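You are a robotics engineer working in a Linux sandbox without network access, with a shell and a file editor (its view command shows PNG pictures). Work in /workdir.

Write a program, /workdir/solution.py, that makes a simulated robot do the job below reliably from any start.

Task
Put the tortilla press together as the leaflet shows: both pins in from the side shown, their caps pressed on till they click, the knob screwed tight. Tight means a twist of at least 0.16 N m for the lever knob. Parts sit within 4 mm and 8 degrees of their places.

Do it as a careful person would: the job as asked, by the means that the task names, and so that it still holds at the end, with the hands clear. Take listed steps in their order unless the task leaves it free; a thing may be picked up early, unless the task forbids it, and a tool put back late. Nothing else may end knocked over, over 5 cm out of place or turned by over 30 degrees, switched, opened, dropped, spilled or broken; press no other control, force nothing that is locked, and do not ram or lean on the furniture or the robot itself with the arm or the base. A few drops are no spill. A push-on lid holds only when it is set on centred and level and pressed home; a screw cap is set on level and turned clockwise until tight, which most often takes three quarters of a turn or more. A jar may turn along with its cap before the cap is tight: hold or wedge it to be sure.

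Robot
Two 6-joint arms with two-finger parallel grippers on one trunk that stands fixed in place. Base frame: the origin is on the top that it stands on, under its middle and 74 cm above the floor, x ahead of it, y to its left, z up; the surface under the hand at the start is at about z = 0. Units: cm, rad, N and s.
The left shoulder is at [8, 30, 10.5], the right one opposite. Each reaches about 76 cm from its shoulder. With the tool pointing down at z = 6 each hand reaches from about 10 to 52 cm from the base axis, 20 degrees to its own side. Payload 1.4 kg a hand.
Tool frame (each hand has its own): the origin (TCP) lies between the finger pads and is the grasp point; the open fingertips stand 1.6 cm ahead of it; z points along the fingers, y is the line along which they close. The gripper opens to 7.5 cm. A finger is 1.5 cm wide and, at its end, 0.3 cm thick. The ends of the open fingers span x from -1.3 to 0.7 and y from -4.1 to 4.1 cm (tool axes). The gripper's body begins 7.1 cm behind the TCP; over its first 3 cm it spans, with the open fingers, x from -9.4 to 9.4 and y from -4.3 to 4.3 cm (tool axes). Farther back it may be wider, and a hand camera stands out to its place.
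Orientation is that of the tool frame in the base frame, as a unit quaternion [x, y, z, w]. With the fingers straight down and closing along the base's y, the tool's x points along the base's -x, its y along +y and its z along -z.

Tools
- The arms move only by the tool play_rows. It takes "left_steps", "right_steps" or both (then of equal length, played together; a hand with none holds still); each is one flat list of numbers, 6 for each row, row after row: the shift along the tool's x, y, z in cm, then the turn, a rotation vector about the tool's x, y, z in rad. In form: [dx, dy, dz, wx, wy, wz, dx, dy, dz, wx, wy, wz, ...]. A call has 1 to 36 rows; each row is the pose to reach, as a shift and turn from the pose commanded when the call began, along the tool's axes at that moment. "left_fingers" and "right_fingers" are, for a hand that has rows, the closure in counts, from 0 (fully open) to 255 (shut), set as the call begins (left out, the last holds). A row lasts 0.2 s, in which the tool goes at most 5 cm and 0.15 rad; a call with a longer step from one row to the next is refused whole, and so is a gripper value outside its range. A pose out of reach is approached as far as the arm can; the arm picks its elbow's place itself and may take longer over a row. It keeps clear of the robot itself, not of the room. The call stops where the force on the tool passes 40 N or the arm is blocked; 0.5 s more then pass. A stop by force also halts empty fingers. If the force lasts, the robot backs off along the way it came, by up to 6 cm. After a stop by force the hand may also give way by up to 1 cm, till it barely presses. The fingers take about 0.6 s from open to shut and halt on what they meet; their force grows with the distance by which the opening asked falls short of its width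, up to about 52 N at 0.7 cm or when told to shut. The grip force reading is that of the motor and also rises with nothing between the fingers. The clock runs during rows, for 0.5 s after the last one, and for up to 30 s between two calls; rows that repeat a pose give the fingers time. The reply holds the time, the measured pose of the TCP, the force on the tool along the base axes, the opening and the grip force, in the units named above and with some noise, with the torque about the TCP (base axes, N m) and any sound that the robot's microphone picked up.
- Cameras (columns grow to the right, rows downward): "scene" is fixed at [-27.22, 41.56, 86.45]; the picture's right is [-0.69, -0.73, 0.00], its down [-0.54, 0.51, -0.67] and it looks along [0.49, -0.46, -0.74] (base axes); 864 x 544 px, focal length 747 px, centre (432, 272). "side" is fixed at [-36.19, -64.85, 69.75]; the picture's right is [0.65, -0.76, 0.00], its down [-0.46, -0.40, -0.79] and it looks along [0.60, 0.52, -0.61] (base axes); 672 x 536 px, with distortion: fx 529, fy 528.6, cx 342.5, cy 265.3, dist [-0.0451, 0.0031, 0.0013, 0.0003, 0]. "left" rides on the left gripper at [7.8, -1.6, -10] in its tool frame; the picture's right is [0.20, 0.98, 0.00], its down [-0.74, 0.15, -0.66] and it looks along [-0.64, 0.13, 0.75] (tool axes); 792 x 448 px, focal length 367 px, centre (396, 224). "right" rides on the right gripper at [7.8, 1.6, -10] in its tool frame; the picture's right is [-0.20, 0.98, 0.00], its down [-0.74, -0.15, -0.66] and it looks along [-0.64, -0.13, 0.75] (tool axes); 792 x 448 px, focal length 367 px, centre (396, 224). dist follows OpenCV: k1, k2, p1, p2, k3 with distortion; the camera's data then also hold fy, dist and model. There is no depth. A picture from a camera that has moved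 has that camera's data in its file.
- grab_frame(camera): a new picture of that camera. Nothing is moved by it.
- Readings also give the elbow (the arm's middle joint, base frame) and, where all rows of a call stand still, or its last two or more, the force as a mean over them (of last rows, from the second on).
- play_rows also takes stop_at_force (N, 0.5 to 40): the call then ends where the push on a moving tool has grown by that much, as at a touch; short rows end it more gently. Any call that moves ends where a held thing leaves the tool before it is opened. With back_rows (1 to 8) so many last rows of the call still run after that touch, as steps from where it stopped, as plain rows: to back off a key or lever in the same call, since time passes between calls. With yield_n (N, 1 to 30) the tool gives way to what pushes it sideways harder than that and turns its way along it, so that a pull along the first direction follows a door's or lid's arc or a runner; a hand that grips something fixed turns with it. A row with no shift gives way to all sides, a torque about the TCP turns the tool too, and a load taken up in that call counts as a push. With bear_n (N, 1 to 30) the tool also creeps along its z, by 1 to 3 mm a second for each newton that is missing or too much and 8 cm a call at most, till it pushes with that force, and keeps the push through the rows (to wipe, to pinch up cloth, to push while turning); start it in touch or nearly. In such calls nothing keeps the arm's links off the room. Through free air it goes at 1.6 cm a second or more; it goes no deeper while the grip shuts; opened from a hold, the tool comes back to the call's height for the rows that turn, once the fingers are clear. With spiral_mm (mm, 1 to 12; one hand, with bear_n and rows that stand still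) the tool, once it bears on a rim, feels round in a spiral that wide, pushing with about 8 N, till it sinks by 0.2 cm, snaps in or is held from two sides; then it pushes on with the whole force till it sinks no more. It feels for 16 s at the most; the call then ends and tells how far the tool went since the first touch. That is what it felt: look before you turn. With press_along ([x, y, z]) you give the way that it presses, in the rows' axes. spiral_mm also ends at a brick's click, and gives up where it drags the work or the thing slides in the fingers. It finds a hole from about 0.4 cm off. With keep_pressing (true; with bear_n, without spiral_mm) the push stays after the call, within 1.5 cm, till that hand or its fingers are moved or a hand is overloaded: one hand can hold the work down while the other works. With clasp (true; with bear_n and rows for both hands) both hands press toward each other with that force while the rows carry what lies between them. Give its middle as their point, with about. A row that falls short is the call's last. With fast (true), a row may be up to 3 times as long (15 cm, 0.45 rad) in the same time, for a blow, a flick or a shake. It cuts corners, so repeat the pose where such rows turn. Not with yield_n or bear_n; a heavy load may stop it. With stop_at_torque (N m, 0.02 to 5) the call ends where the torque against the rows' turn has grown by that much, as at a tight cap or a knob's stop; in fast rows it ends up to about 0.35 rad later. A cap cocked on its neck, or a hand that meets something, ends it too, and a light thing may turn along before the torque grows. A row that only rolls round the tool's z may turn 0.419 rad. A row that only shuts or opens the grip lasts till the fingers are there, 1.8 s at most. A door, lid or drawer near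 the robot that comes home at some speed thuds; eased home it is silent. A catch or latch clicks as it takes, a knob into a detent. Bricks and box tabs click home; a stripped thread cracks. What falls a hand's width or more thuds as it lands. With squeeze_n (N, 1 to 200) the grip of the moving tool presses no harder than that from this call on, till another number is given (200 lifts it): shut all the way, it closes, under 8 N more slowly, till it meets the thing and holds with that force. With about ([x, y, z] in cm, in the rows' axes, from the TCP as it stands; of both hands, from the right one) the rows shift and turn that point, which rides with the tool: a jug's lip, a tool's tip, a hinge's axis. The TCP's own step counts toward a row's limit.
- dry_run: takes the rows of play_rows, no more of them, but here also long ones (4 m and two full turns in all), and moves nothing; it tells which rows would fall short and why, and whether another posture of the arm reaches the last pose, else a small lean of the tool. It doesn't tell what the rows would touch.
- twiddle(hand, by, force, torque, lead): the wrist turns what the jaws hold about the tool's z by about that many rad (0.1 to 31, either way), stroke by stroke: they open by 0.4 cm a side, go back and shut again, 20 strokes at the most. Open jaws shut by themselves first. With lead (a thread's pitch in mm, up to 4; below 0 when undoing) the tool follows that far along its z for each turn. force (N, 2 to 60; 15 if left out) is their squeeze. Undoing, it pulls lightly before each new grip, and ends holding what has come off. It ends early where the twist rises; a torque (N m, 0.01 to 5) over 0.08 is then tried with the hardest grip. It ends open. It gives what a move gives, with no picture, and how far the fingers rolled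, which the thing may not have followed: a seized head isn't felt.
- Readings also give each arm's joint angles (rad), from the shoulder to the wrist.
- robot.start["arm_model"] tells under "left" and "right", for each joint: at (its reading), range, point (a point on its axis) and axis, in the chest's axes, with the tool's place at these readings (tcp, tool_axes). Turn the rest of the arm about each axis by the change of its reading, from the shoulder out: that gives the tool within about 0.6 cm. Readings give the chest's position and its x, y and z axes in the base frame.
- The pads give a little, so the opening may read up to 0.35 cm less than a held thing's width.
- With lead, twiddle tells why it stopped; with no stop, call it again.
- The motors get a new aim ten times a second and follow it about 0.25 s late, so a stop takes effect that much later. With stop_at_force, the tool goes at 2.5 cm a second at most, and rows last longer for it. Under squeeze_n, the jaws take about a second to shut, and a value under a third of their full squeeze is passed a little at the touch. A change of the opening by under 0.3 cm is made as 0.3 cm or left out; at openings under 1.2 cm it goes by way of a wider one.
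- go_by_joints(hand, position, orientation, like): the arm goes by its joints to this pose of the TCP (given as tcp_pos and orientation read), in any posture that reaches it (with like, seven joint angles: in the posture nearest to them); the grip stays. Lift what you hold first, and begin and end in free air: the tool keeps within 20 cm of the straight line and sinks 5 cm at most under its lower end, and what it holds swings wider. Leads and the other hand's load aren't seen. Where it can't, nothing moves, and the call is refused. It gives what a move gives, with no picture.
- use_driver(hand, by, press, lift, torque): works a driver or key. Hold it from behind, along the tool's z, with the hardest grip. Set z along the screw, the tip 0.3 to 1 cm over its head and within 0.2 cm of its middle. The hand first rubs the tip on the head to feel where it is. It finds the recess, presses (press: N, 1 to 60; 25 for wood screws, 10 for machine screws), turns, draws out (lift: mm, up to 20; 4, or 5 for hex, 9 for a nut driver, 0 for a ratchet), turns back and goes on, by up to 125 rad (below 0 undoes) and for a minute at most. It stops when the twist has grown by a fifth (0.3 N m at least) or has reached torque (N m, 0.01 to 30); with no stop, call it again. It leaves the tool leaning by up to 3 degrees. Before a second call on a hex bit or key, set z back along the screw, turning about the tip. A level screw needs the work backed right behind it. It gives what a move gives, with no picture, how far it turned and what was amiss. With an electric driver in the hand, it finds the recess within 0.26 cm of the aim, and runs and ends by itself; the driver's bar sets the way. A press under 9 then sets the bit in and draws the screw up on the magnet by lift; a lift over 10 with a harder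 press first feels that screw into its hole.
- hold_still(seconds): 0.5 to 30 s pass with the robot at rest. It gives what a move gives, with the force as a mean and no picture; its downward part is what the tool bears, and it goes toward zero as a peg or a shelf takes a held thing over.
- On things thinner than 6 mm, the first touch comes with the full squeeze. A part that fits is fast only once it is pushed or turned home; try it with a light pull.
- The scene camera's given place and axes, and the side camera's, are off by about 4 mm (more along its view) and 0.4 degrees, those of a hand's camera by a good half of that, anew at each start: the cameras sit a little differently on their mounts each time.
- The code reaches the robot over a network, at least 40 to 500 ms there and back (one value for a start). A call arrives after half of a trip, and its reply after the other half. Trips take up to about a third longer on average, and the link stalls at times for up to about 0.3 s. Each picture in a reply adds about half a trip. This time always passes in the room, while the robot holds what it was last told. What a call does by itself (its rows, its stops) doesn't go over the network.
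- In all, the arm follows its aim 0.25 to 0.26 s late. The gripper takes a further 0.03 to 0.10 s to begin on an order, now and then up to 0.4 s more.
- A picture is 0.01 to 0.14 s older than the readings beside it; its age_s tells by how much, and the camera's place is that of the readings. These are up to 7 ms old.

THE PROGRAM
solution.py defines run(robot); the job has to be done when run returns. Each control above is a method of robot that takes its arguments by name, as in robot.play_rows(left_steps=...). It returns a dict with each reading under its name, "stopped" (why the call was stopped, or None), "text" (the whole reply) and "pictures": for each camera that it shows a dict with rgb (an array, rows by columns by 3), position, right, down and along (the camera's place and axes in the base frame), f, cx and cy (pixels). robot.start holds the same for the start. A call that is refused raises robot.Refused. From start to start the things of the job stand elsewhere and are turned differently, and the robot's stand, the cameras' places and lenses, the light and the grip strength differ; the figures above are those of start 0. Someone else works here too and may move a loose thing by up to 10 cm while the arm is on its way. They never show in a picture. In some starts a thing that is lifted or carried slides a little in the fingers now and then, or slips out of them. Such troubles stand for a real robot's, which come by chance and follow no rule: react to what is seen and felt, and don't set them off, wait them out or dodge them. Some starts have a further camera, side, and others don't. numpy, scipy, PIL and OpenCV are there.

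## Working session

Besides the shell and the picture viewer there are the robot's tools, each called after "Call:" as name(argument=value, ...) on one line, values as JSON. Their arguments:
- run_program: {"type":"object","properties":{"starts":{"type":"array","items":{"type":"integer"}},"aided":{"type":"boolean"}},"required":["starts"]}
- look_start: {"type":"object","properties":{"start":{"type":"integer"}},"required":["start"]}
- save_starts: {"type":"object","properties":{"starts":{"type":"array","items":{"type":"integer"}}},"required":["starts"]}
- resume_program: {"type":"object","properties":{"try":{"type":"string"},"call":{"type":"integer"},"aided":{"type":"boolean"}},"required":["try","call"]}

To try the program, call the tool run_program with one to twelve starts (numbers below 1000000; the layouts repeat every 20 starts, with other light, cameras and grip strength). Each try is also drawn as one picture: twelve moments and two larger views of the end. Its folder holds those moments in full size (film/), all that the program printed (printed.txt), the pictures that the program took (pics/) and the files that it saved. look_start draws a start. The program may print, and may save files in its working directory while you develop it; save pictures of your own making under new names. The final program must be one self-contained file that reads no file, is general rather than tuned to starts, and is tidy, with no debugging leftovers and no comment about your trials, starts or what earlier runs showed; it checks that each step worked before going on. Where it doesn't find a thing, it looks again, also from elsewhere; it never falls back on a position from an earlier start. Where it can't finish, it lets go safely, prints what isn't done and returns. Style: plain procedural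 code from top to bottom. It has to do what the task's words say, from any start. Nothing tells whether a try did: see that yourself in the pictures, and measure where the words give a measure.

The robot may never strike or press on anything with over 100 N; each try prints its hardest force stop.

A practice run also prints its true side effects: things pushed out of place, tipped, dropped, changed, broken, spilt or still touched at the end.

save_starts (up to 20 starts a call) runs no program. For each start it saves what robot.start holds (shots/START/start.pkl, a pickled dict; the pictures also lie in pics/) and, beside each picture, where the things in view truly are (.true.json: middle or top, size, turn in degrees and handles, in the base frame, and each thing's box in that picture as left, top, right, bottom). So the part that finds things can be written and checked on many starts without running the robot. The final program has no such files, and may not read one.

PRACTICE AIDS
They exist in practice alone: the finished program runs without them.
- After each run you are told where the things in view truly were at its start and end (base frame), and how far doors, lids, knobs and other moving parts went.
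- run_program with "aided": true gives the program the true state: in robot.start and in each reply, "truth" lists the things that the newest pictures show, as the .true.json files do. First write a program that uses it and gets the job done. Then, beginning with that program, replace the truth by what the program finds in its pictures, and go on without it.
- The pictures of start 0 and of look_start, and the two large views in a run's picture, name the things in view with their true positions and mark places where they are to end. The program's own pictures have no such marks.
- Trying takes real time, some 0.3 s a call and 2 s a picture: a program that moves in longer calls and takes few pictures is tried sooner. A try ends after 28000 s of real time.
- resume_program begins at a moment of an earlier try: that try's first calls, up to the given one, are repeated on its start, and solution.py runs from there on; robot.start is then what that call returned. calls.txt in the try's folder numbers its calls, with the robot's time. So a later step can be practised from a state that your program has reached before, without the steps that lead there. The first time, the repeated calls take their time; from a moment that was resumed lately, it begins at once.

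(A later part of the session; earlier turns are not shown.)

```bash
cd /workdir; cat src/a_geometry.py src/b_state.py
```

```text
"""Put the tortilla press together in the leaflet's order: plate, pin, cap, lever, pin, cap, knob.

Every part has a solid model whose edges are fitted to the hand cameras' pictures. One Kalman filter
turns these fits into the parts' places and the errors of the arms' readings. While one hand fits a
part, the other one watches. Lengths are in cm, angles in degrees unless they are joint angles.
"""
import itertools

import cv2
import numpy as np
from numpy.linalg import inv, norm
from scipy.spatial import ConvexHull
from scipy.spatial.transform import Rotation

HANDS = ('left', 'right')
OTHER = {'left': 'right', 'right': 'left'}
SIDE = {'left': 1, 'right': -1}
S = {}  # what is known: the robot, its last reply, the arms, the trays, the things and the filter


# ---------------------------------------------------------------- poses

def unit(v):
    v = np.asarray(v, float)
    return v / np.maximum(norm(v, axis=-1, keepdims=True), 1e-12)


def rotm(w):
    return cv2.Rodrigues(np.array(w, float))[0]


def rotv(R):
    return Rotation.from_matrix(R).as_rotvec()


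def frame(p=(0, 0, 0), R=np.eye(3)):
    T = np.eye(4)
    T[:3, :3], T[:3, 3] = R, p
    return T


def shift(x=0., y=0., z=0.):
    return frame((x, y, z))


def turn(x=0., y=0., z=0.):
    return frame(R=rotm(np.radians([x, y, z])))


def apply(T, p):
    return np.asarray(p, float) @ np.swapaxes(T[..., :3, :3], -1, -2) + (T[:3, 3] if T.ndim == 2 else T[:, None, :3, 3])


def diff(A, B):
    """Shift and rotation vector that lead from pose A to pose B, in the outer axes."""
    return np.concatenate([B[:3, 3] - A[:3, 3], rotv(B[:3, :3] @ A[:3, :3].T)])


def moved(T, d):
    return frame(T[:3, 3] + d[:3], rotm(d[3:]) @ T[:3, :3])


def wrap(angle):
    return (angle + 180) % 360 - 180


def heading(T):
    return np.degrees(np.arctan2(T[1, 0], T[0, 0]))


def level(T):
    return frame(T[:3, 3]) @ turn(z=heading(T))


def angle_between(a, b):
    return np.degrees(np.arccos(np.clip(unit(a) @ unit(b), -1, 1)))


def spread(axes, shifts, turns):
    """Covariance of a pose that is uncertain along and about the given axes."""
    A = np.zeros((6, 6))
    A[:3, :3], A[3:, 3:] = axes * shifts, axes * np.radians(turns)
    return A @ A.T


# ---------------------------------------------------------------- solid models
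# An edge row holds a point, the edge's direction, the two faces' normals and a weight.

EDGE_STEP = 0.2


def hull(corners, weight=1.):
    corners = np.array(corners, float)
    shell = ConvexHull(corners)
    sharp, rows = {}, []
    for face, (triangle, neighbours) in enumerate(zip(shell.simplices, shell.neighbors)):
        for k in range(3):
            n1, n2 = shell.equations[face, :3], shell.equations[neighbours[k], :3]
            if n1 @ n2 < 0.95:
                sharp[tuple(sorted(np.delete(triangle, k)))] = n1, n2
    for (i, j), (n1, n2) in sorted(sharp.items()):
        d = corners[j] - corners[i]
        n = int(norm(d) / EDGE_STEP + 0.5)
        rows += [[*(corners[i] + d * (k + 0.5) / n), *d / norm(d), *n1, *n2, weight] for k in range(n)]
    return dict(planes=np.unique(shell.equations.round(6), axis=0), edges=np.array(rows), sides=[])


def box(xs, ys, zs, weight=1.):
    return hull(list(itertools.product(xs, ys, zs)), weight)


def spokes(axis, n):
    u = unit(np.cross(axis, [0.3, 0.5, 0.81]))
    t = np.linspace(0, 2 * np.pi, n, endpoint=False)[:, None]
    return u * np.cos(t) + np.cross(axis, u) * np.sin(t)


def circle(centre, axis, r, weight):
    d = spokes(axis, max(20, int(2 * np.pi * r / EDGE_STEP)))
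    return np.c_[centre + r * d, np.cross(axis, d), d, np.tile(axis, (len(d), 1)), np.full(len(d), weight)]


def rod(p, q, r, r_end=None, rims=(1, 1), weight=1.):
    """A cylinder or cone from p to q; rims are the weights of its two end circles."""
    p, q, r_end = np.array(p, float), np.array(q, float), r_end or r
    axis, n = unit(q - p), 48 if r > 3 else 16
    d = spokes(axis, n)
    normals = unit(d + axis * (r - r_end) / norm(q - p))
    planes = np.r_[np.c_[normals, -((p + r * np.cos(np.pi / n) * d) * normals).sum(1)],
                   [np.r_[-axis, axis @ p], np.r_[axis, -axis @ q]]]
    edges = np.r_[circle(p, -axis, r, rims[0]), circle(q, axis, r_end, rims[1])]
    return dict(planes=planes, edges=edges[edges[:, 12] > 0], sides=[(p, q, r, r_end, weight)])


def bore(centre, axis, r=0.33, weight=2.):
    return dict(planes=None, edges=circle(np.array(centre, float), np.array(axis, float), r, weight), sides=[])


def model(*solids):
    """Join convex solids, leaving out the edges that are buried or lie flush in a face."""
    full = [s for s in solids if s['planes'] is not None]
    planes = np.concatenate([s['planes'] for s in full])
    first = np.cumsum([0] + [len(s['planes']) for s in full[:-1]])
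    edges = [s['edges'] for s in solids if s['planes'] is None]
    for k, solid in enumerate(full):
        e = solid['edges']
        filled = np.zeros(len(e), int)
        for a, b in ((1, -1), (-1, 1), (1, 1)):
            probes = e[:, :3] + 0.05 * (a * e[:, 6:9] + b * e[:, 9:12])
            depth = np.maximum.reduceat(probes @ planes[:, :3].T + planes[:, 3], first, 1)
            filled += (np.delete(depth, k, 1) < 0).any(1)
        edges.append(e[filled % 2 == 0])
    return dict(planes=planes.astype(np.float32), first=first, sides=[x for s in solids for x in s['sides']],
                edges=np.concatenate(edges)[:, [0, 1, 2, 3, 4, 5, 12]])


# Each part's x runs along it and its z is up. On the base, x leads from the low hinge to the tall one;
# the leaflet has the pins go in along +y.
LOW, TALL = (-10.21, 3.36), (10.455, 6.55)  # x and z of the hinge bores
LUG_IN, LUG_OUT = 1.65, 2.65                # the lugs' faces, from the middle
HEAD, PIN_TIP, CAP_HALF = 0.71, 7.39, 0.93  # from the middle of a pin's head and of a cap
STUD, BOSS_TOP, STUD_TOP = -22.15, 0.84, 1.98
TRAY_HALF, TRAY_FLOOR = np.array([17.5, 14.]), 0.4


def base_model():
    solids = [rod((0, 0, 1.52), (0, 0, 2.29), 8.25, rims=(0.4, 0.6)),
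              box((-11.8, -6), (-LUG_OUT, LUG_OUT), (1.27, 2.09)), box((6, 12), (-LUG_OUT, LUG_OUT), (1.27, 2.09)),
              box((9.345, 11.565), (-LUG_IN, LUG_IN), (2.09, 5.6)),
              box((-11.69, -11.24), (-LUG_IN, LUG_IN), (2.09, 3.51)),
              box((11.41, 11.87), (-LUG_IN, LUG_IN), (2.09, 6.7))]
    for (x, z), s in itertools.product((LOW, TALL), (1, -1)):
        solids += [rod((x, s * LUG_IN, z), (x, s * LUG_OUT, z), 1.25, rims=(1.5, 1.5)),
                   box((x - 1.11, x + 1.11), (s * LUG_IN, s * LUG_OUT), (2.09, z)),
                   bore((x, s * LUG_OUT, z), (0, 1, 0)), bore((x, s * LUG_IN, z), (0, 1, 0))]
    return model(*solids)


def plate_model():
    rib = [(x, y, z) for y in (-0.58, 0.58) for x, z in ((-7.1, 0.58), (7.1, 0.58), (-6.2, 3.3), (6.2, 3.3))]
    return model(rod((0, 0, 0), (0, 0, 0.58), 8.25, rims=(0.2, 0.8)), hull(rib, 0.7),
                 box((-10.2, -7), (-1.57, 1.57), (0.55, 1.22)),
                 rod((-10.2, -1.57, 1.05), (-10.2, 1.57, 1.05), 1., rims=(2, 2), weight=2),
                 *[bore((-10.2, y, 1.05), (0, 1, 0)) for y in (-1.57, 1.57)])


def lever_model():
    return model(box((STUD, 0), (-0.7, 0.7), (-0.79, 0.79), 0.6),
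                 rod((0, -1.56, 0), (0, 1.56, 0), 0.95, rims=(2, 2), weight=2),
                 rod((STUD, 0, -0.92), (STUD, 0, BOSS_TOP), 1.39, rims=(1.5, 1.5), weight=2),
                 rod((STUD, 0, BOSS_TOP), (STUD, 0, STUD_TOP), 0.3, rims=(0.5, 0.5)),
                 *[bore((0, y, 0), (0, 1, 0)) for y in (-1.56, 1.56)])


def pin_model():
    return model(rod((-HEAD, 0, 0), (HEAD, 0, 0), 0.85), rod((HEAD, 0, 0), (PIN_TIP - 0.1, 0, 0), 0.29, rims=(0.3, 0.5)))


def cap_model():
    return model(rod((-CAP_HALF, 0, 0), (CAP_HALF, 0, 0), 0.85), bore((CAP_HALF, 0, 0), (1, 0, 0), 0.29, 0.5))


def knob_model():
    return model(rod((0, 0, 0), (0, 0, 1.25), 1.3, rims=(1, 0)), rod((0, 0, 1.25), (0, 0, 1.73), 1.3, 1.8, rims=(0, 0)),
                 rod((0, 0, 1.73), (0, 0, 3.15), 1.8, rims=(0, 0)), bore((0, 0, 1.73), (0, 0, 1), 1.8, 0.5),
                 rod((0, 0, 3.15), (0, 0, 3.35), 1.8, 1.72, rims=(0, 0)), bore((0, 0, 3.35), (0, 0, 1), 1.72, 0.5),
                 rod((0, 0, 3.35), (0, 0, 3.8), 1.72, 0.6, rims=(0, 0)))


def finger_pieces(gap):
    """Corners of the convex pieces of both fingers, in the tool's axes."""
    layers = [(1.6, -0.5, 0.6, 0, 0.3), (-1.22, -2.6, 0.78, 0, 0.64), (-5.5, -6.2, 0.82, 0.25, 2.36)]
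    return [[(x, s * (gap / 2 + 0.04 + y), z) for z, x0, x1, y0, y1 in layers[k:k + 2] for x in (x0, x1) for y in (y0, y1)]
            for s in (1, -1) for k in (0, 1)]


MODELS = dict(base=base_model(), plate=plate_model(), lever=lever_model(), pin=pin_model(), cap=cap_model(),
              knob=knob_model())
OPEN_FINGERS = model(*[hull(piece) for piece in finger_pieces(7.5)])
THINGS = ('base', 'plate', 'lever', 'pin 1', 'pin 2', 'cap 1', 'cap 2', 'knob')
REST_HEIGHT = dict(base=0, plate=0, lever=0.95, pin=0.87, cap=0.85, knob=0)  # of the origin over what it lies on
WIDTH = dict(base=5.3, plate=1.16, lever=1.4, pin=1.7, cap=1.7, knob=3.6)  # where it is gripped
MIDDLE = dict(base=(0, 0, 2.3), plate=(0, 0, 0.6), lever=(-11, 0, 0), pin=(3, 0, 0), cap=(0, 0, 0), knob=(0, 0, 2))


def kind(name):
    return name.split()[0]


def hidden(shape, eye, points):
    """Which points the shape hides from the eye, both given in the shape's axes."""
    N = shape['planes']
    start = N[:, :3] @ eye.astype(np.float32) + N[:, 3] + np.float32(0.02)
    slope = (points - eye).astype(np.float32) @ N[:, :3].T
    entering = slope < -1e-7
    t = -start / np.where(np.abs(slope) <= 1e-7, np.float32(1e-7), slope)
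    enter = np.maximum.reduceat(np.where(entering, t, 0), shape['first'], 1)
    leave = np.minimum.reduceat(np.where(entering, 1, t), shape['first'], 1)
    return (np.maximum(enter, 0) < np.minimum(leave, 1)).any(1)


def distance_to(shape, points):
    """A lower bound on the distance of points from the shape."""
    return np.maximum.reduceat(points @ shape['planes'][:, :3].T + shape['planes'][:, 3], shape['first'], 1).min(1)


def outline(shape, eye):
    """The shape's edges and the contours of its round sides: rows of point, direction and weight."""
    rows = [shape['edges']]
    for p, q, r, r_end, weight in shape['sides']:
        length = norm(q - p)
        axis = (q - p) / length
        along = (eye - p) @ axis
        out = eye - p - along * axis
        c = (r + (r_end - r) * along / length) / norm(out)
        if abs(c) < 1:
            n = max(1, int(length / EDGE_STEP + 0.5))
            out = out / norm(out)
            across = np.sqrt(1 - c * c) * np.cross(axis, out)
            for d in (c * out + across, c * out - across):
                a, b = p + r * d, q + r_end * d
                side = np.empty((n, 7))
                side[:, :3] = a + (b - a) * (np.arange(n)[:, None] + 0.5) / n
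                side[:, 3:6], side[:, 6] = (b - a) / norm(b - a), weight
                rows.append(side)
    return np.concatenate(rows)


# ---------------------------------------------------------------- the arms

JOINTS = [0, 1, 3, 4, 5, 6]  # the third of the seven listed joints is fixed


def tool_reading(reply, hand):
    return frame(reply[hand + '_tcp_pos'], Rotation.from_quat(reply[hand + '_orientation']).as_matrix())


def camera_reading(pic):
    return frame(pic['position'], Rotation.from_matrix(np.c_[pic['right'], pic['down'], pic['along']]).as_matrix())


def chain(hand, q):
    """The tool's pose, and each joint's axis and a point on it, for one or many rows of joint angles."""
    arm = S[hand]
    angles = (np.asarray(q) - arm['at'])[..., None, None]
    turns = np.eye(4) + np.sin(angles) * arm['twist'] + (1 - np.cos(angles)) * (arm['twist'] @ arm['twist'])
    T = np.stack(list(itertools.accumulate(np.moveaxis(turns, -3, 0), np.matmul)), -3)
    axes, points = [(T[..., :3, :3] @ arm[key][..., None])[..., 0] for key in ('axis', 'point')]
    return T[..., 5, :, :] @ arm['tool'], axes, points + T[..., :3, 3]


def solve_arm(hand, T, q=None):
    """Joint angles for a tool pose, and their least distance from a limit (negative: out of reach)."""
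    arm = S[hand]
    if q is None:
        wrist = apply(T, (-4.4, 0, -16.5)) - arm['point'][0]
        q = np.array([np.arctan2(wrist[1], wrist[0]) * arm['axis'][0][2], 0.2, 1.7, 1.1, 1.57, 0.])
        F, axes, _ = chain(hand, q)
        q[5] = diff(F, T)[3:] @ axes[5]
    q = np.array(q, float)
    for _ in range(20):
        F, axes, points = chain(hand, q)
        error = diff(F, T)
        if np.abs(error).max() < 1e-4:
            q[5] = (q[5] + np.pi) % (2 * np.pi) - np.pi
            read = q - joint_errors(hand, q, S['x'])
            return q, min(*(read - arm['range'][:, 0]), *(arm['range'][:, 1] - read), q[2] - 0.7)
        J = np.hstack([np.cross(axes, F[:3, 3] - points), axes])
        step = np.linalg.solve(J @ J.T + 1e-6 * np.eye(6), J @ error)
        q += step / max(1, np.abs(step).max() / 0.4)
    return q, -1.


def gap(hand):
    return S['reply'][hand + '_finger_gap']


# ---------------------------------------------------------------- the filter
# Per arm: fixed joint offsets, sag of three joints, the camera's mount, and play that changes as the
# joints move. Per thing: a correction to its pose on its parent (the table, a hand or another thing).

ARM_SIGMA = np.r_[np.radians([1.2, 1.5, 1.5, 2.5, 2.5, 3]), [6e-4] * 3, [0.2] * 3, np.radians([0.2] * 3),
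                  np.radians([0.15, 0.2, 0.2, 0.3, 0.3, 0.3])]
ARM_SLOT = {'left': 0, 'right': 21}
OFFSETS, SAG, MOUNT, PLAY = np.arange(6), np.arange(6, 9), np.arange(9, 15), np.arange(15, 21)
SLOT = {name: 42 + 6 * k + np.arange(6) for k, name in enumerate(THINGS)}


def begin(robot):
    start = robot.start
    S.clear()
    S.update(robot=robot, reply=start, things={}, trays={}, cameras=list(start['pictures']),
             rng=np.random.default_rng(0), x=np.zeros(42 + 6 * len(THINGS)),
             P=np.diag(np.r_[ARM_SIGMA, ARM_SIGMA, np.zeros(6 * len(THINGS))] ** 2))
    chest = frame(start['chest position'], Rotation.from_matrix(np.array(start['chest axes']).T).as_matrix())
    for hand in HANDS:
        arm, tool = start['arm_model'][hand], tool_reading(start, hand)
        pic = start['pictures'].get(hand) or robot.grab_frame(camera=hand)['pictures'][hand]
        S[hand] = dict(at=np.array(arm['at'])[JOINTS], range=np.array(arm['range'])[JOINTS],
                       point=apply(chest, arm['point'])[JOINTS], axis=unit(arm['axis'])[JOINTS] @ chest[:3, :3].T,
                       tool=chest @ frame(arm['tcp'], Rotation.from_matrix(np.array(arm['tool_axes']).T).as_matrix()),
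                       camera=inv(tool) @ camera_reading(pic), command=tool, q=np.array(arm['at'])[JOINTS])
        S[hand]['twist'] = np.array([frame(np.cross(p, a), np.cross(np.eye(3), a)) - np.diag([0, 0, 0, 1])
                                     for a, p in zip(S[hand]['axis'], S[hand]['point'])])


def joint_errors(hand, q, x):
    """True minus read joint angles."""
    k = ARM_SLOT[hand]
    T, axes, points = chain(hand, q)
    reach = T[:3, 3] - points[1:4]
    errors = x[k + OFFSETS] + x[k + PLAY]
    errors[1:4] += x[k + SAG] * (axes[1:4, 1] * reach[:, 0] - axes[1:4, 0] * reach[:, 1] - [30, 25, 0])
    return errors


def true_joints(hand, x=None):
    return S[hand]['q'] + joint_errors(hand, S[hand]['q'], S['x'] if x is None else x)


def tool_pose(hand, x=None):
    """Where the tool truly is."""
    return chain(hand, true_joints(hand, x))[0]


def mount(hand, x=None):
    return moved(S[hand]['camera'], (S['x'] if x is None else x)[ARM_SLOT[hand] + MOUNT])


def as_read(hand, q):
    """The pose that is read when the joints truly are at q."""
    return chain(hand, q - joint_errors(hand, q - joint_errors(hand, q, S['x']), S['x']))[0]


def note_joints(hand, reading):
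    """Take in a new reading; the play that was learnt fades as the arm moves."""
    arm = S[hand]
    q = solve_arm(hand, reading, np.array(S['reply'][hand + '_joint angles'])[JOINTS])[0]
    change = np.abs(q - arm['q'])
    keep, k = np.exp(-(change + 0.3 * change.max()) / 0.5), ARM_SLOT[hand] + PLAY
    S['x'][k] *= keep
    S['P'][k, :] *= keep[:, None]
    S['P'][:, k] *= keep
    S['P'][k, k] += (1 - keep ** 2) * ARM_SIGMA[PLAY] ** 2
    arm['q'] = q


def parent(name):
    return S['things'][name][0] if name in S['things'] else None


def place(name, x=None):
    """The pose of a thing, a hand or the table."""
    x = S['x'] if x is None else x
    if name == 'table':
        return np.eye(4)
    if name in HANDS:
        return tool_pose(name, x)
    on, pose = S['things'][name]
    return place(on, x) @ moved(pose, x[SLOT[name]])


def relative(name, to):
    return inv(place(to)) @ place(name)


def believe(name, on, pose, shifts, turns):
    """Start afresh on a thing: its pose on its parent, uncertain along and about its own axes."""
    k = SLOT[name]
    S['things'][name] = on, pose
    S['x'][k], S['P'][k, :], S['P'][:, k] = 0, 0, 0
    doubt(name, shifts, turns)


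def doubt(name, shifts, turns):
    """Make a thing's pose less certain; it may have turned about its middle or about the fingers that hold it."""
    T = relative(name, parent(name))
    pivot = (0, 0, 0.7) if parent(name) in HANDS else apply(T, MIDDLE[kind(name)])
    A = np.eye(6)
    A[:3, 3:] = np.cross(np.eye(3), T[:3, 3] - pivot).T
    S['P'][np.ix_(SLOT[name], SLOT[name])] += A @ spread(T[:3, :3], shifts, turns) @ A.T


def predict(pose_of, slots):
    """A pose that depends on the filter's state, its derivative and its covariance."""
    T, J = pose_of(S['x']), np.zeros((6, len(S['x'])))
    for k in slots:
        x = S['x'].copy()
        x[k] += 1e-6
        J[:, k] = diff(T, pose_of(x)) / 1e-6
    return T, J, J @ S['P'] @ J.T + spread(np.eye(3), 0.012, 0.08)


def correct(pose_of, J, cov, fitted, fitted_cov):
    """Update the filter with a pose that was fitted under the prior cov."""
    K = S['P'] @ J.T @ inv(cov)
    before = pose_of(S['x'])
    step = K @ diff(before, fitted)
    S['x'] += step
    S['x'] += K @ diff(pose_of(S['x']), moved(before, J @ step))
    P = S['P'] - K @ (cov - fitted_cov) @ K.T
    S['P'] = (P + P.T) / 2


def slots_of(name):
    if name == 'table':
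        return []
    if name in HANDS:
        return list(ARM_SLOT[name] + np.arange(21))
    return list(SLOT[name]) + slots_of(parent(name))


def held_by(hand):
    return next((name for name in S['things'] if parent(name) == hand), None)


def floor_at(p):
    inside = any((np.abs(apply(inv(T), [p[0], p[1], 0])[:2]) < TRAY_HALF).all() for T in S['trays'].values())
    return TRAY_FLOOR if inside else 0.


FINGER_BALLS, HAND_BALLS, SHOULDER_BALLS = np.arange(6), np.arange(17), np.r_[18:25, 33, 34]


def body_balls(hand, q, opening):
    """Balls (x, y, z, radius) that cover the fingers, the hand and the arm, for one or many rows of joint angles."""
    T, _, joints = chain(hand, q)
    finger = (0, 0.15, 1, 0.65), (-0.6, 0.3, -0.6, 1.3), (-1.4, 0.7, -3, 2), (-1, 1.2, -5.6, 2), (-4.4, 1.2, -5.8, 2), (-7.6, 1.2, -6.8, 2)
    tool = np.array([(x, s * (opening / 2 + y), z, r) for x, y, z, r in finger for s in (1, -1)]
                    + [(8.7, -1.8 * SIDE[hand], -11.2, 2), (4, -SIDE[hand], -12.5, 1.5),
                       (-4.4, 0, -9.5, 4.8), (-4.4, 0, -13.5, 4.2), (-4.4, 0, -17.5, 3.5)])
    e = np.eye(6)
    links = [e[k] + (e[k + 1] - e[k]) * t for k in (1, 2) for t in np.linspace(0.15, 1, 7)]
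    centres = np.concatenate([apply(T, tool[:, :3]), np.array([e[4], *links, e[2], e[1], e[0]]) @ joints], -2)
    centres[..., 17, :] += 0.35 * (centres[..., 17, :] - centres[..., 16, :])
    radii = np.r_[tool[:, 3], 3.8, [4.3] * 14, 6, 5, 5]
    return np.concatenate([centres, np.broadcast_to(radii[:, None], centres[..., :1].shape)], -1)
```

```bash
cd /workdir; cat src/c_vision.py
```

```text
# ---------------------------------------------------------------- fitting models to pictures

def project(pic, points):
    return points[..., :2] / np.maximum(points[..., 2:], 0.1) * pic['f'] + [pic['cx'] - 0.5, pic['cy'] - 0.5]


def add_gradients(pic):
    logs = np.log(cv2.GaussianBlur(pic['rgb'].astype(np.float32), (0, 0), 0.8) + 20)
    pic['colour'] = np.dstack([logs.mean(2), 1.2 * (logs[..., 0] - logs[..., 2]), 1.2 * (logs[..., 0] - logs[..., 1])])
    pic['gx'], pic['gy'] = cv2.Scharr(pic['colour'], -1, 1, 0) / 32, cv2.Scharr(pic['colour'], -1, 0, 1) / 32
    pic['grain'] = 0.012 + 2 * float(np.median(norm(pic['gx'][::3, ::3], axis=2)))
    return pic


def mask_robot(pic):
    """Mark the pixels that show the robot itself."""
    mask, view = np.zeros(pic['rgb'].shape[:2], np.uint8), inv(pic['pose'])
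    for hand in HANDS:
        own = hand == pic['camera']
        opening = max(gap(hand), WIDTH[kind(held_by(hand))] - 0.1 if held_by(hand) else 0)
        rack = list(itertools.product((-5, 0.9), (-opening / 2 - 2.5, max(opening / 2 + 2.5, 3.8)), (-5.7, -8)))
        for piece in finger_pieces(opening) + [rack]:
            corners = apply(view @ tool_pose(hand), piece)
            if corners[:, 2].min() > 1:
                rim = cv2.convexHull(project(pic, corners).round().astype(np.int32))
                cv2.fillConvexPoly(mask, rim, 1)
                cv2.polylines(mask, [rim], True, 1, 5 if own else 9)
        if not own:
            for *centre, r in body_balls(hand, true_joints(hand), opening)[6:]:
                c = apply(view, centre)
                if c[2] > 1.5 * r:
                    cv2.circle(mask, project(pic, c).round().astype(int).tolist(), int(r * pic['f'] / c[2]), 1, -1)
    pic['mask'] = mask
    pic.pop('maps', None)


def prepare(camera, raw):
    pic = dict(camera=camera, rgb=np.asarray(raw['rgb']), f=raw['f'], cx=raw['cx'], cy=raw['cy'], pose=camera_reading(raw))
    if raw.get('dist') is not None:
        lenses = [np.array([[raw['f'], 0, raw['cx'] - 0.5], [0, fy, raw['cy'] - 0.5], [0, 0, 1]])
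                  for fy in (raw.get('fy', raw['f']), raw['f'])]
        pic['rgb'] = cv2.undistort(pic['rgb'], lenses[0], np.array(raw['dist'], float), None, lenses[1])
    if camera in HANDS:
        note_joints(camera, pic['pose'] @ inv(S[camera]['camera']))
        pic['pose'] = tool_pose(camera) @ mount(camera)
    mask_robot(pic)
    return add_gradients(pic)


def snap(camera):
    return prepare(camera, S['robot'].grab_frame(camera=camera)['pictures'][camera])


def edge_strength(gx, gy, nx, ny, grain):
    """How much the colours change across a direction rather than along it, from 0 to 1, and the raw change."""
    across, along = gx * nx + gy * ny, gy * nx - gx * ny
    across, along = [np.sqrt(np.einsum('...k,...k', g, g)) for g in (across, along)]
    return np.maximum(across - along, 0) / (across + grain), across


PAD = 100


def edge_maps(pic):
    """Blurred edge strength for eight directions, at half size and padded."""
    if 'maps' not in pic:
        layers = []
        for a in np.arange(8, dtype=np.float32) * np.float32(np.pi / 8):
            s = edge_strength(pic['gx'], pic['gy'], np.cos(a), np.sin(a), pic['grain'])[0]
            s[pic['mask'] > 0] = 0
            s = cv2.GaussianBlur(cv2.dilate(s, np.ones((3, 3))), (0, 0), 1.5)[::2, ::2]
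            s = s - 0.5 * cv2.blur(s, (15, 15))
            s[pic['mask'][::2, ::2] > 0] = 0.12
            layers.append(s)
        pic['maps'] = np.pad(np.array(layers), ((0, 0), (PAD, PAD), (PAD, PAD)), constant_values=0.12)
    return pic['maps']


def slide_template(maps, uv, normals, weights, reach):
    """The mean edge strength under a template for every shift of up to reach map cells."""
    layers = np.round(np.arctan2(normals[:, 1], normals[:, 0]) * 8 / np.pi).astype(int) % 8
    n = 2 * reach + 1
    corners = np.clip(np.round(uv / 2).astype(int) + PAD - reach, 0, [maps.shape[2] - n, maps.shape[1] - n])
    total = np.zeros((n, n), np.float32)
    for layer, (i, j), w in zip(layers.tolist(), corners.tolist(), (weights / weights.sum()).tolist()):
        total += w * maps[layer, j:j + n, i:i + n]
    return total


def edges_in_view(pic, shape, T, others=()):
    """The edge rows of a shape at pose T (camera axes) that nothing hides."""
    eye = inv(T)[:3, 3]
    edges = outline(shape, eye)
    points = apply(T, edges[:, :3])
    uv = project(pic, points).round().astype(int)
    height, width = pic['mask'].shape
    ok = (points[:, 2] > 1) & (uv > 3).all(1) & (uv < [width - 4, height - 4]).all(1)
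    ok[ok] = pic['mask'][uv[ok, 1], uv[ok, 0]] == 0
    ok[ok] = ~hidden(shape, eye, edges[ok, :3])
    for other, back in others:
        ok[ok] = ~hidden(other, back[:3, 3], apply(back, points[ok]))
    return edges[ok]


def draw_edges(pic, edges, T):
    """Edge points in camera axes and in the picture, with their normals there and their weights."""
    points = apply(T, edges[:, :3])
    uv = project(pic, points)
    along = project(pic, points + 0.01 * edges[:, 3:6] @ T[:3, :3].T) - uv
    weights = edges[:, 6] * np.clip(norm(along, axis=1) * 100 * points[:, 2] / pic['f'], 1e-3, 1)
    return points, uv, unit(along[:, ::-1] * [-1, 1]), weights


def pixel_rates(pic, points, normals, centre):
    """How far edge points move along their normals for a shift of their shape and a turn about centre."""
    g = np.column_stack([normals, -(normals * points[:, :2]).sum(1) / points[:, 2]]) * pic['f'] / points[:, 2:]
    return np.hstack([g, np.cross(points - centre, g)])


def edge_peaks(pic, uv, normals, reach):
    """Offsets and strengths of the picture's edges along each point's normal."""
    d = np.arange(-reach, reach + 0.1, 0.5)
    nx, ny = normals[:, :1].astype(np.float32), normals[:, 1:].astype(np.float32)
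    x, y = (uv[:, :1] + nx * d).astype(np.float32), (uv[:, 1:] + ny * d).astype(np.float32)
    gx, gy = [sum(cv2.remap(pic[g], x + k * ny, y - k * nx, cv2.INTER_CUBIC) for k in (-1.5, 0, 1.5)) / 3 for g in ('gx', 'gy')]
    strength, raw = edge_strength(gx, gy, nx[..., None], ny[..., None], pic['grain'])
    strength *= cv2.remap(pic['mask'], x, y, cv2.INTER_NEAREST) == 0
    a, b, c = raw[:, :-2], raw[:, 1:-1], raw[:, 2:]
    peak = (b > a) & (b >= c)
    return d[1:-1] + peak * 0.25 * (a - c) / np.minimum(a - 2 * b + c, -1e-9), strength[:, 1:-1] * peak


def refine(pic, shape, T, prior, info, others, widths):
    """Pull a pose onto the picture's edges. Gives the pose, how well it matches, and its information."""
    score, H = 0., info
    for width in widths:
        edges = edges_in_view(pic, shape, T, others)
        if len(edges) < 12:
            return T, 0., info
        _, uv, normals, weights = draw_edges(pic, edges, T)
        offsets, strengths = edge_peaks(pic, uv, normals, int(2.5 * width + 1))
        rows = np.arange(len(uv))
        for _ in range(5):
            points = apply(T, edges[:, :3])
            misses = offsets - ((project(pic, points) - uv) * normals).sum(1)[:, None]
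            votes = strengths * np.exp(-0.5 * (misses / width) ** 2)
            best = votes.argmax(1)
            A, w = pixel_rates(pic, points, normals, T[:3, 3]), weights * votes[rows, best] / width ** 2
            H = A.T @ (A * w[:, None]) + info
            T = moved(T, np.linalg.solve(H, A.T @ (w * misses[rows, best]) + info @ diff(T, prior)))
            score = (weights * votes[rows, best]).sum() / (weights.sum() + 3)
    return T, score, H


def locate(pic, shape, prior, cov, others=(), tries=40):
    """The best fit of a shape near a prior pose: rough guesses are slid over the picture, the best refined."""
    rng, info = np.random.default_rng(0), inv(cov)
    edges = edges_in_view(pic, shape, prior, others)
    if len(edges) < 12:
        return prior, 0., info
    edges = edges[rng.permutation(len(edges))[:160]]
    points, uv, normals, weights = draw_edges(pic, edges, prior)
    middle = np.average(points, 0, weights)
    G = pixel_rates(pic, np.array([middle, middle]), np.eye(2), prior[:3, 3])
    pixel_cov = G @ cov @ G.T
    K = cov @ G.T @ inv(pixel_cov)
    A = pixel_rates(pic, points, normals, prior[:3, 3])
    guesses = [(np.inf, prior)]
    if np.sqrt(((A @ cov) * A).sum(1).max()) > 2.5:
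        reach = int(min(PAD - 1, 2 + 1.5 * np.sqrt(pixel_cov.diagonal().max())))
        shifts = 2 * np.dstack(np.meshgrid(*[np.arange(-reach, reach + 1)] * 2))
        cost = 0.003 * ((shifts @ inv(pixel_cov)) * shifts).sum(2)
        for k, d in enumerate(rng.standard_normal((tries, 6)) @ np.linalg.cholesky(cov).T):
            d = (d - K @ G @ d) * (k > 0)
            _, uv, normals, weights = draw_edges(pic, edges, moved(prior, d))
            scores = slide_template(edge_maps(pic), uv, normals, weights, reach) - cost
            best = np.unravel_index(scores.argmax(), scores.shape)
            goal = np.average(uv, 0, weights) + shifts[best]
            for _ in range(3):
                d = d + K @ (goal - np.average(project(pic, apply(moved(prior, d), edges[:, :3])), 0, weights))
            guesses.append((scores[best], moved(prior, d)))
        guesses.sort(key=lambda guess: -guess[0])

    def merit(fit):
        return fit[1] - 0.003 * diff(prior, fit[0]) @ info @ diff(prior, fit[0])

    best = max((refine(pic, shape, T, prior, info, others, (3.5, 2.2, 1.5)) for _, T in guesses[:6]), key=merit)
    return refine(pic, shape, best[0], prior, info, others, (1.5, 1.5))


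def in_the_way(pic, name=None):
    """The known things but one, each with the camera's pose in its axes."""
    return [(MODELS[kind(other)], inv(place(other)) @ pic['pose']) for other in S['things'] if other != name]


GOOD_FIT = dict(base=0.42, plate=0.42, lever=0.42, pin=0.36, cap=0.4, knob=0.36)


def match(pic, name):
    """Fit a thing in a hand's picture near where it is believed to be: a score (0: not there) and the filter's update."""
    hand = pic['camera']

    def pose_of(x):
        return inv(tool_pose(hand, x) @ mount(hand, x)) @ place(name, x)

    pic['pose'] = tool_pose(hand) @ mount(hand)
    prior, J, cov = predict(pose_of, set(slots_of(hand) + slots_of(name)))
    loose = np.degrees(np.sqrt(np.trace(cov[3:, 3:]))) > 3
    T, score, H = locate(pic, MODELS[kind(name)], prior, cov, in_the_way(pic, name), 100 if loose else 25)
    surprise = diff(prior, T) @ inv(cov) @ diff(prior, T)
    seen = score > GOOD_FIT[kind(name)] and surprise < 45 and right_colour(pic, kind(name), T)
    trace('match', pic, name, prior, T, score, surprise, seen)
    return score * seen, (pose_of, J, cov, T, inv(H))


def observe(pic, name):
    """Learn from a picture where a thing is, allowing that it may have been pushed or have slid. False if it isn't seen."""
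    score, update = match(pic, name)
    before = S['P'].copy()
    doubt(name, *(((0.4, 0.02, 0.4), (0.3, 8, 0.3)) if parent(name) in HANDS else ((0.8, 0.8, 0.05), (0.5, 0.5, 6))))
    loose_score, loose_update = match(pic, name)
    if loose_score > score + 0.05:
        score, update = loose_score, loose_update
    else:
        S['P'] = before
    if score:
        correct(*update)
    trace('observe', pic, name, score, update is loose_update)
    return score > 0


def observe_fingers(pic):
    """Learn how the camera sits on its mount from the wide open fingers."""
    hand = pic['camera']

    def pose_of(x):
        return inv(mount(hand, x))

    bare = dict(pic, mask=np.zeros_like(pic['mask']))
    bare.pop('maps', None)
    bare['mask'][int(pic['cy'] + 0.38 * pic['f']):] = 1
    prior, J, cov = predict(pose_of, ARM_SLOT[hand] + MOUNT)
    cov = cov + spread(prior[:3, :3], (0.03, 0.01, 0.06), 0.15)
    T, score, H = locate(bare, OPEN_FINGERS, prior, cov, tries=20)
    if score > 0.4:
        correct(pose_of, J, cov, T, inv(H))
        pic['pose'] = tool_pose(hand) @ mount(hand)
        mask_robot(pic)
    trace('fingers', hand, score, S['x'][ARM_SLOT[hand] + MOUNT])


# ---------------------------------------------------------------- finding things

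def colours_at(pic, T, points):
    """Brightness, red over blue and red over green (logarithms) at those of a thing's points that are in view."""
    uv = project(pic, apply(T, points)).round().astype(int)
    uv = uv[(uv >= 0).all(1) & (uv < pic['mask'].shape[::-1]).all(1)]
    uv = uv[pic['mask'][uv[:, 1], uv[:, 0]] == 0]
    return pic['colour'][uv[:, 1], uv[:, 0]]


def is_red(colours):
    return (colours[..., 2] > 0.6) & (colours[..., 2] > 0.72 * colours[..., 1])


def right_colour(pic, what, T):
    """Caps are red and the knob is brown; the metal parts mirror whatever is near them."""
    if what not in ('cap', 'knob'):
        return True
    cloud = np.array(list(itertools.product((-0.5, 0, 0.5), repeat=3)))
    colours = colours_at(pic, T, cloud * (1 if what == 'cap' else 2) + MIDDLE[what])
    if not len(colours):
        return False
    return np.mean(is_red(colours) if what == 'cap' else (colours[:, 1] > 0.4) & ~is_red(colours)) > 0.55


def top_view(pic, corner, size, z, scale):
    """The picture laid onto the level z: its columns run along x and its rows along y, scale to the cm."""
    x, y = np.meshgrid(*[corner[k] + np.arange(int(size[k] * scale)) / scale for k in (0, 1)])
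    points = apply(inv(pic['pose']), np.dstack([x, y, np.full_like(x, z)]))
    uv = project(pic, points).astype(np.float32)
    blur = np.clip(0.4 * pic['f'] / np.median(norm(points, axis=2)) / scale, 0.3, 3)
    rgb = cv2.remap(cv2.GaussianBlur(pic['rgb'], (0, 0), blur), uv, None, cv2.INTER_LINEAR, borderMode=cv2.BORDER_REPLICATE)
    mask = cv2.remap(pic['mask'], uv, None, cv2.INTER_NEAREST, borderValue=1)
    mask[points[..., 2] < 1] = 1
    return add_gradients(dict(rgb=rgb, mask=mask))


def find_trays(pics):
    """The two dark blue trays: rectangles that are blue inside and have wood round them."""
    corner, size, scale, evidence = np.array([0., -75.]), (70, 150), 2, 0
    for pic in pics:
        top = top_view(pic, corner, size, 1.2, scale)
        warmth = top['colour'][..., 1]
        evidence = evidence + (top['mask'] == 0) * (np.clip(-warmth / 0.2, 0, 1) - np.clip((warmth - 0.45) / 0.2, 0, 1))
    x, y = np.meshgrid(*[np.arange(-25 * scale, 25 * scale + 1) / scale] * 2)
    headings, scores = np.arange(-21, 21.1, 1.5), []
    for a in headings:
        out = (np.abs(apply(turn(z=-a), np.dstack([x, y, 0 * x]))[..., :2]) - TRAY_HALF).max(2)
        kernel = np.select([out < -2, out < 0, out < 2], [0.2, 1, -0.7], 0)
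        scores.append(cv2.filter2D(evidence.astype(np.float32), -1, kernel / np.abs(kernel).sum() / len(pics)))
    scores, found = np.array(scores), []
    for _ in HANDS:
        k, j, i = np.unravel_index(scores.argmax(), scores.shape)
        if scores[k, j, i] < 0.15:
            return False
        found.append(shift(*(corner + np.array([i, j]) / scale)) @ turn(z=headings[k]))
        scores[:, max(0, j - 40 * scale):j + 40 * scale] = -1
    S['trays'] = dict(zip(HANDS, sorted(found, key=lambda T: -T[1, 3])))
    return True


SEARCH = dict(base=(5, 6), plate=(5, 6), lever=(5, 4), pin=(12, 6), cap=(16, 15), knob=(10, 360))  # scale, heading step


def lying(what, x, y, a):
    """The pose of a thing that lies with its middle over x, y."""
    return shift(x, y, floor_at((x, y)) * (what != 'base') + REST_HEIGHT[what]) @ turn(z=a) @ shift(-MIDDLE[what][0])


def sweep(pic, what, centre, half):
    """Rough places of a lying thing within half of centre: its outline is slid over a top view at every heading."""
    (scale, step), shape, eye = SEARCH[what], MODELS[what], pic['pose'][:3, 3]
    cells = np.ceil(np.array(half) / (0.25 * eye[2] + 2)).astype(int)
    cell = np.array(half) / cells
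    rim = norm(shape['edges'][:, :3] - MIDDLE[what], axis=1).max() + 1.5
    corner, z = np.array(centre[:2]) - half - rim, apply(lying(what, *centre[:2], 0), MIDDLE[what])[2]
    top = top_view(pic, corner, 2 * (np.array(half) + rim), z, scale)
    maps, reach, found = edge_maps(top), int(cell.max() * scale / 2) + 1, []
    for index in np.ndindex(*cells):
        middle = corner + rim + (2 * np.array(index) + 1) * cell
        (i0, j0), (i1, j1) = ((middle + np.outer((-1, 1), cell) - corner) * scale).astype(int)
        if top['mask'][j0:j1 + 1, i0:i1 + 1].all():
            continue
        for a in range(0, 360, step):
            T = lying(what, *middle, a)
            local_eye = apply(inv(T), eye)
            edges = outline(shape, local_eye)
            edges = edges[::len(edges) // 300 + 1]
            edges = edges[~hidden(shape, local_eye, edges[:, :3])]
            rays = apply(T, np.array([edges[:, :3], edges[:, :3] + 0.01 * edges[:, 3:6]])) - eye
            uv, ahead = (eye[:2] + rays[..., :2] * (z - eye[2]) / rays[..., 2:] - corner) * scale
            weights = edges[:, 6] * np.clip(norm(ahead - uv, axis=1) * 100 / scale, 1e-3, 1)
            scores = slide_template(maps, uv, (ahead - uv)[:, ::-1] * [-1, 1], weights, reach)
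            for _ in range(2):
                j, i = np.unravel_index(scores.argmax(), scores.shape)
                found.append((scores[j, i], *(middle + (np.array([i, j]) - reach) * 2 / scale), a))
                cv2.circle(scores, (int(i), int(j)), scale, -1, -1)
    distinct = []
    for _, x, y, a in sorted(found, reverse=True):
        if len(distinct) < 8 and all(np.hypot(x - u, y - v) > 1.5 or abs(wrap(a - b)) > 25 for u, v, b in distinct):
            distinct.append((x, y, a))
    return distinct


def red_spots(pic, centre, half):
    """The middles of red patches of a cap's size."""
    corner, scale = np.array(centre[:2]) - half, 6
    top = top_view(pic, corner, 2 * np.array(half), 1.2, scale)
    red = (is_red(top['colour']) & (top['mask'] == 0)).astype(np.uint8)
    _, _, stats, middles = cv2.connectedComponentsWithStats(cv2.morphologyEx(red, cv2.MORPH_CLOSE, np.ones((3, 3))))
    return [corner + m / scale for m, area in zip(middles[1:], stats[1:, cv2.CC_STAT_AREA] / scale ** 2) if 1 < area < 9]


def search(pic, what, centre, half):
    """Fits (score, pose) of a lying thing within half of centre, the best first."""
    if what == 'cap':
        rough = [guess for spot in red_spots(pic, centre, half)[:6] for guess in sweep(pic, what, spot, (0.6, 0.6))[:4]]
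    else:
        rough = sweep(pic, what, centre, half)
    view, shape, fits = inv(pic['pose']), MODELS[what], []
    height, tilt = (0.7, 3) if pic['camera'] in HANDS else (0.2, 0.5)
    for x, y, a in rough:
        prior = view @ lying(what, x, y, a)
        info = inv(spread(prior[:3, :3], (1, 1, height), (tilt, tilt, 8)))
        T, score, _ = refine(pic, shape, prior, prior, info, (), (5, 3.5, 2.2, 1.5) if pic['camera'] in HANDS else (2.2, 1.5, 1))
        every = outline(shape, inv(T)[:3, 3])
        share = len(edges_in_view(pic, shape, T)) / max(1, (~hidden(shape, inv(T)[:3, 3], every[:, :3])).sum())
        if right_colour(pic, what, T):
            ray = pic['pose'][:3, :3] @ apply(T, MIDDLE[what])
            z = apply(lying(what, x, y, a), MIDDLE[what])[2]
            x, y, _ = pic['pose'][:3, 3] + ray * (z - pic['pose'][2, 3]) / ray[2]
            fits.append((score * min(1, 0.4 + share), lying(what, x, y, heading(pic['pose'] @ T))))
    return sorted(fits, key=lambda fit: -fit[0])
```

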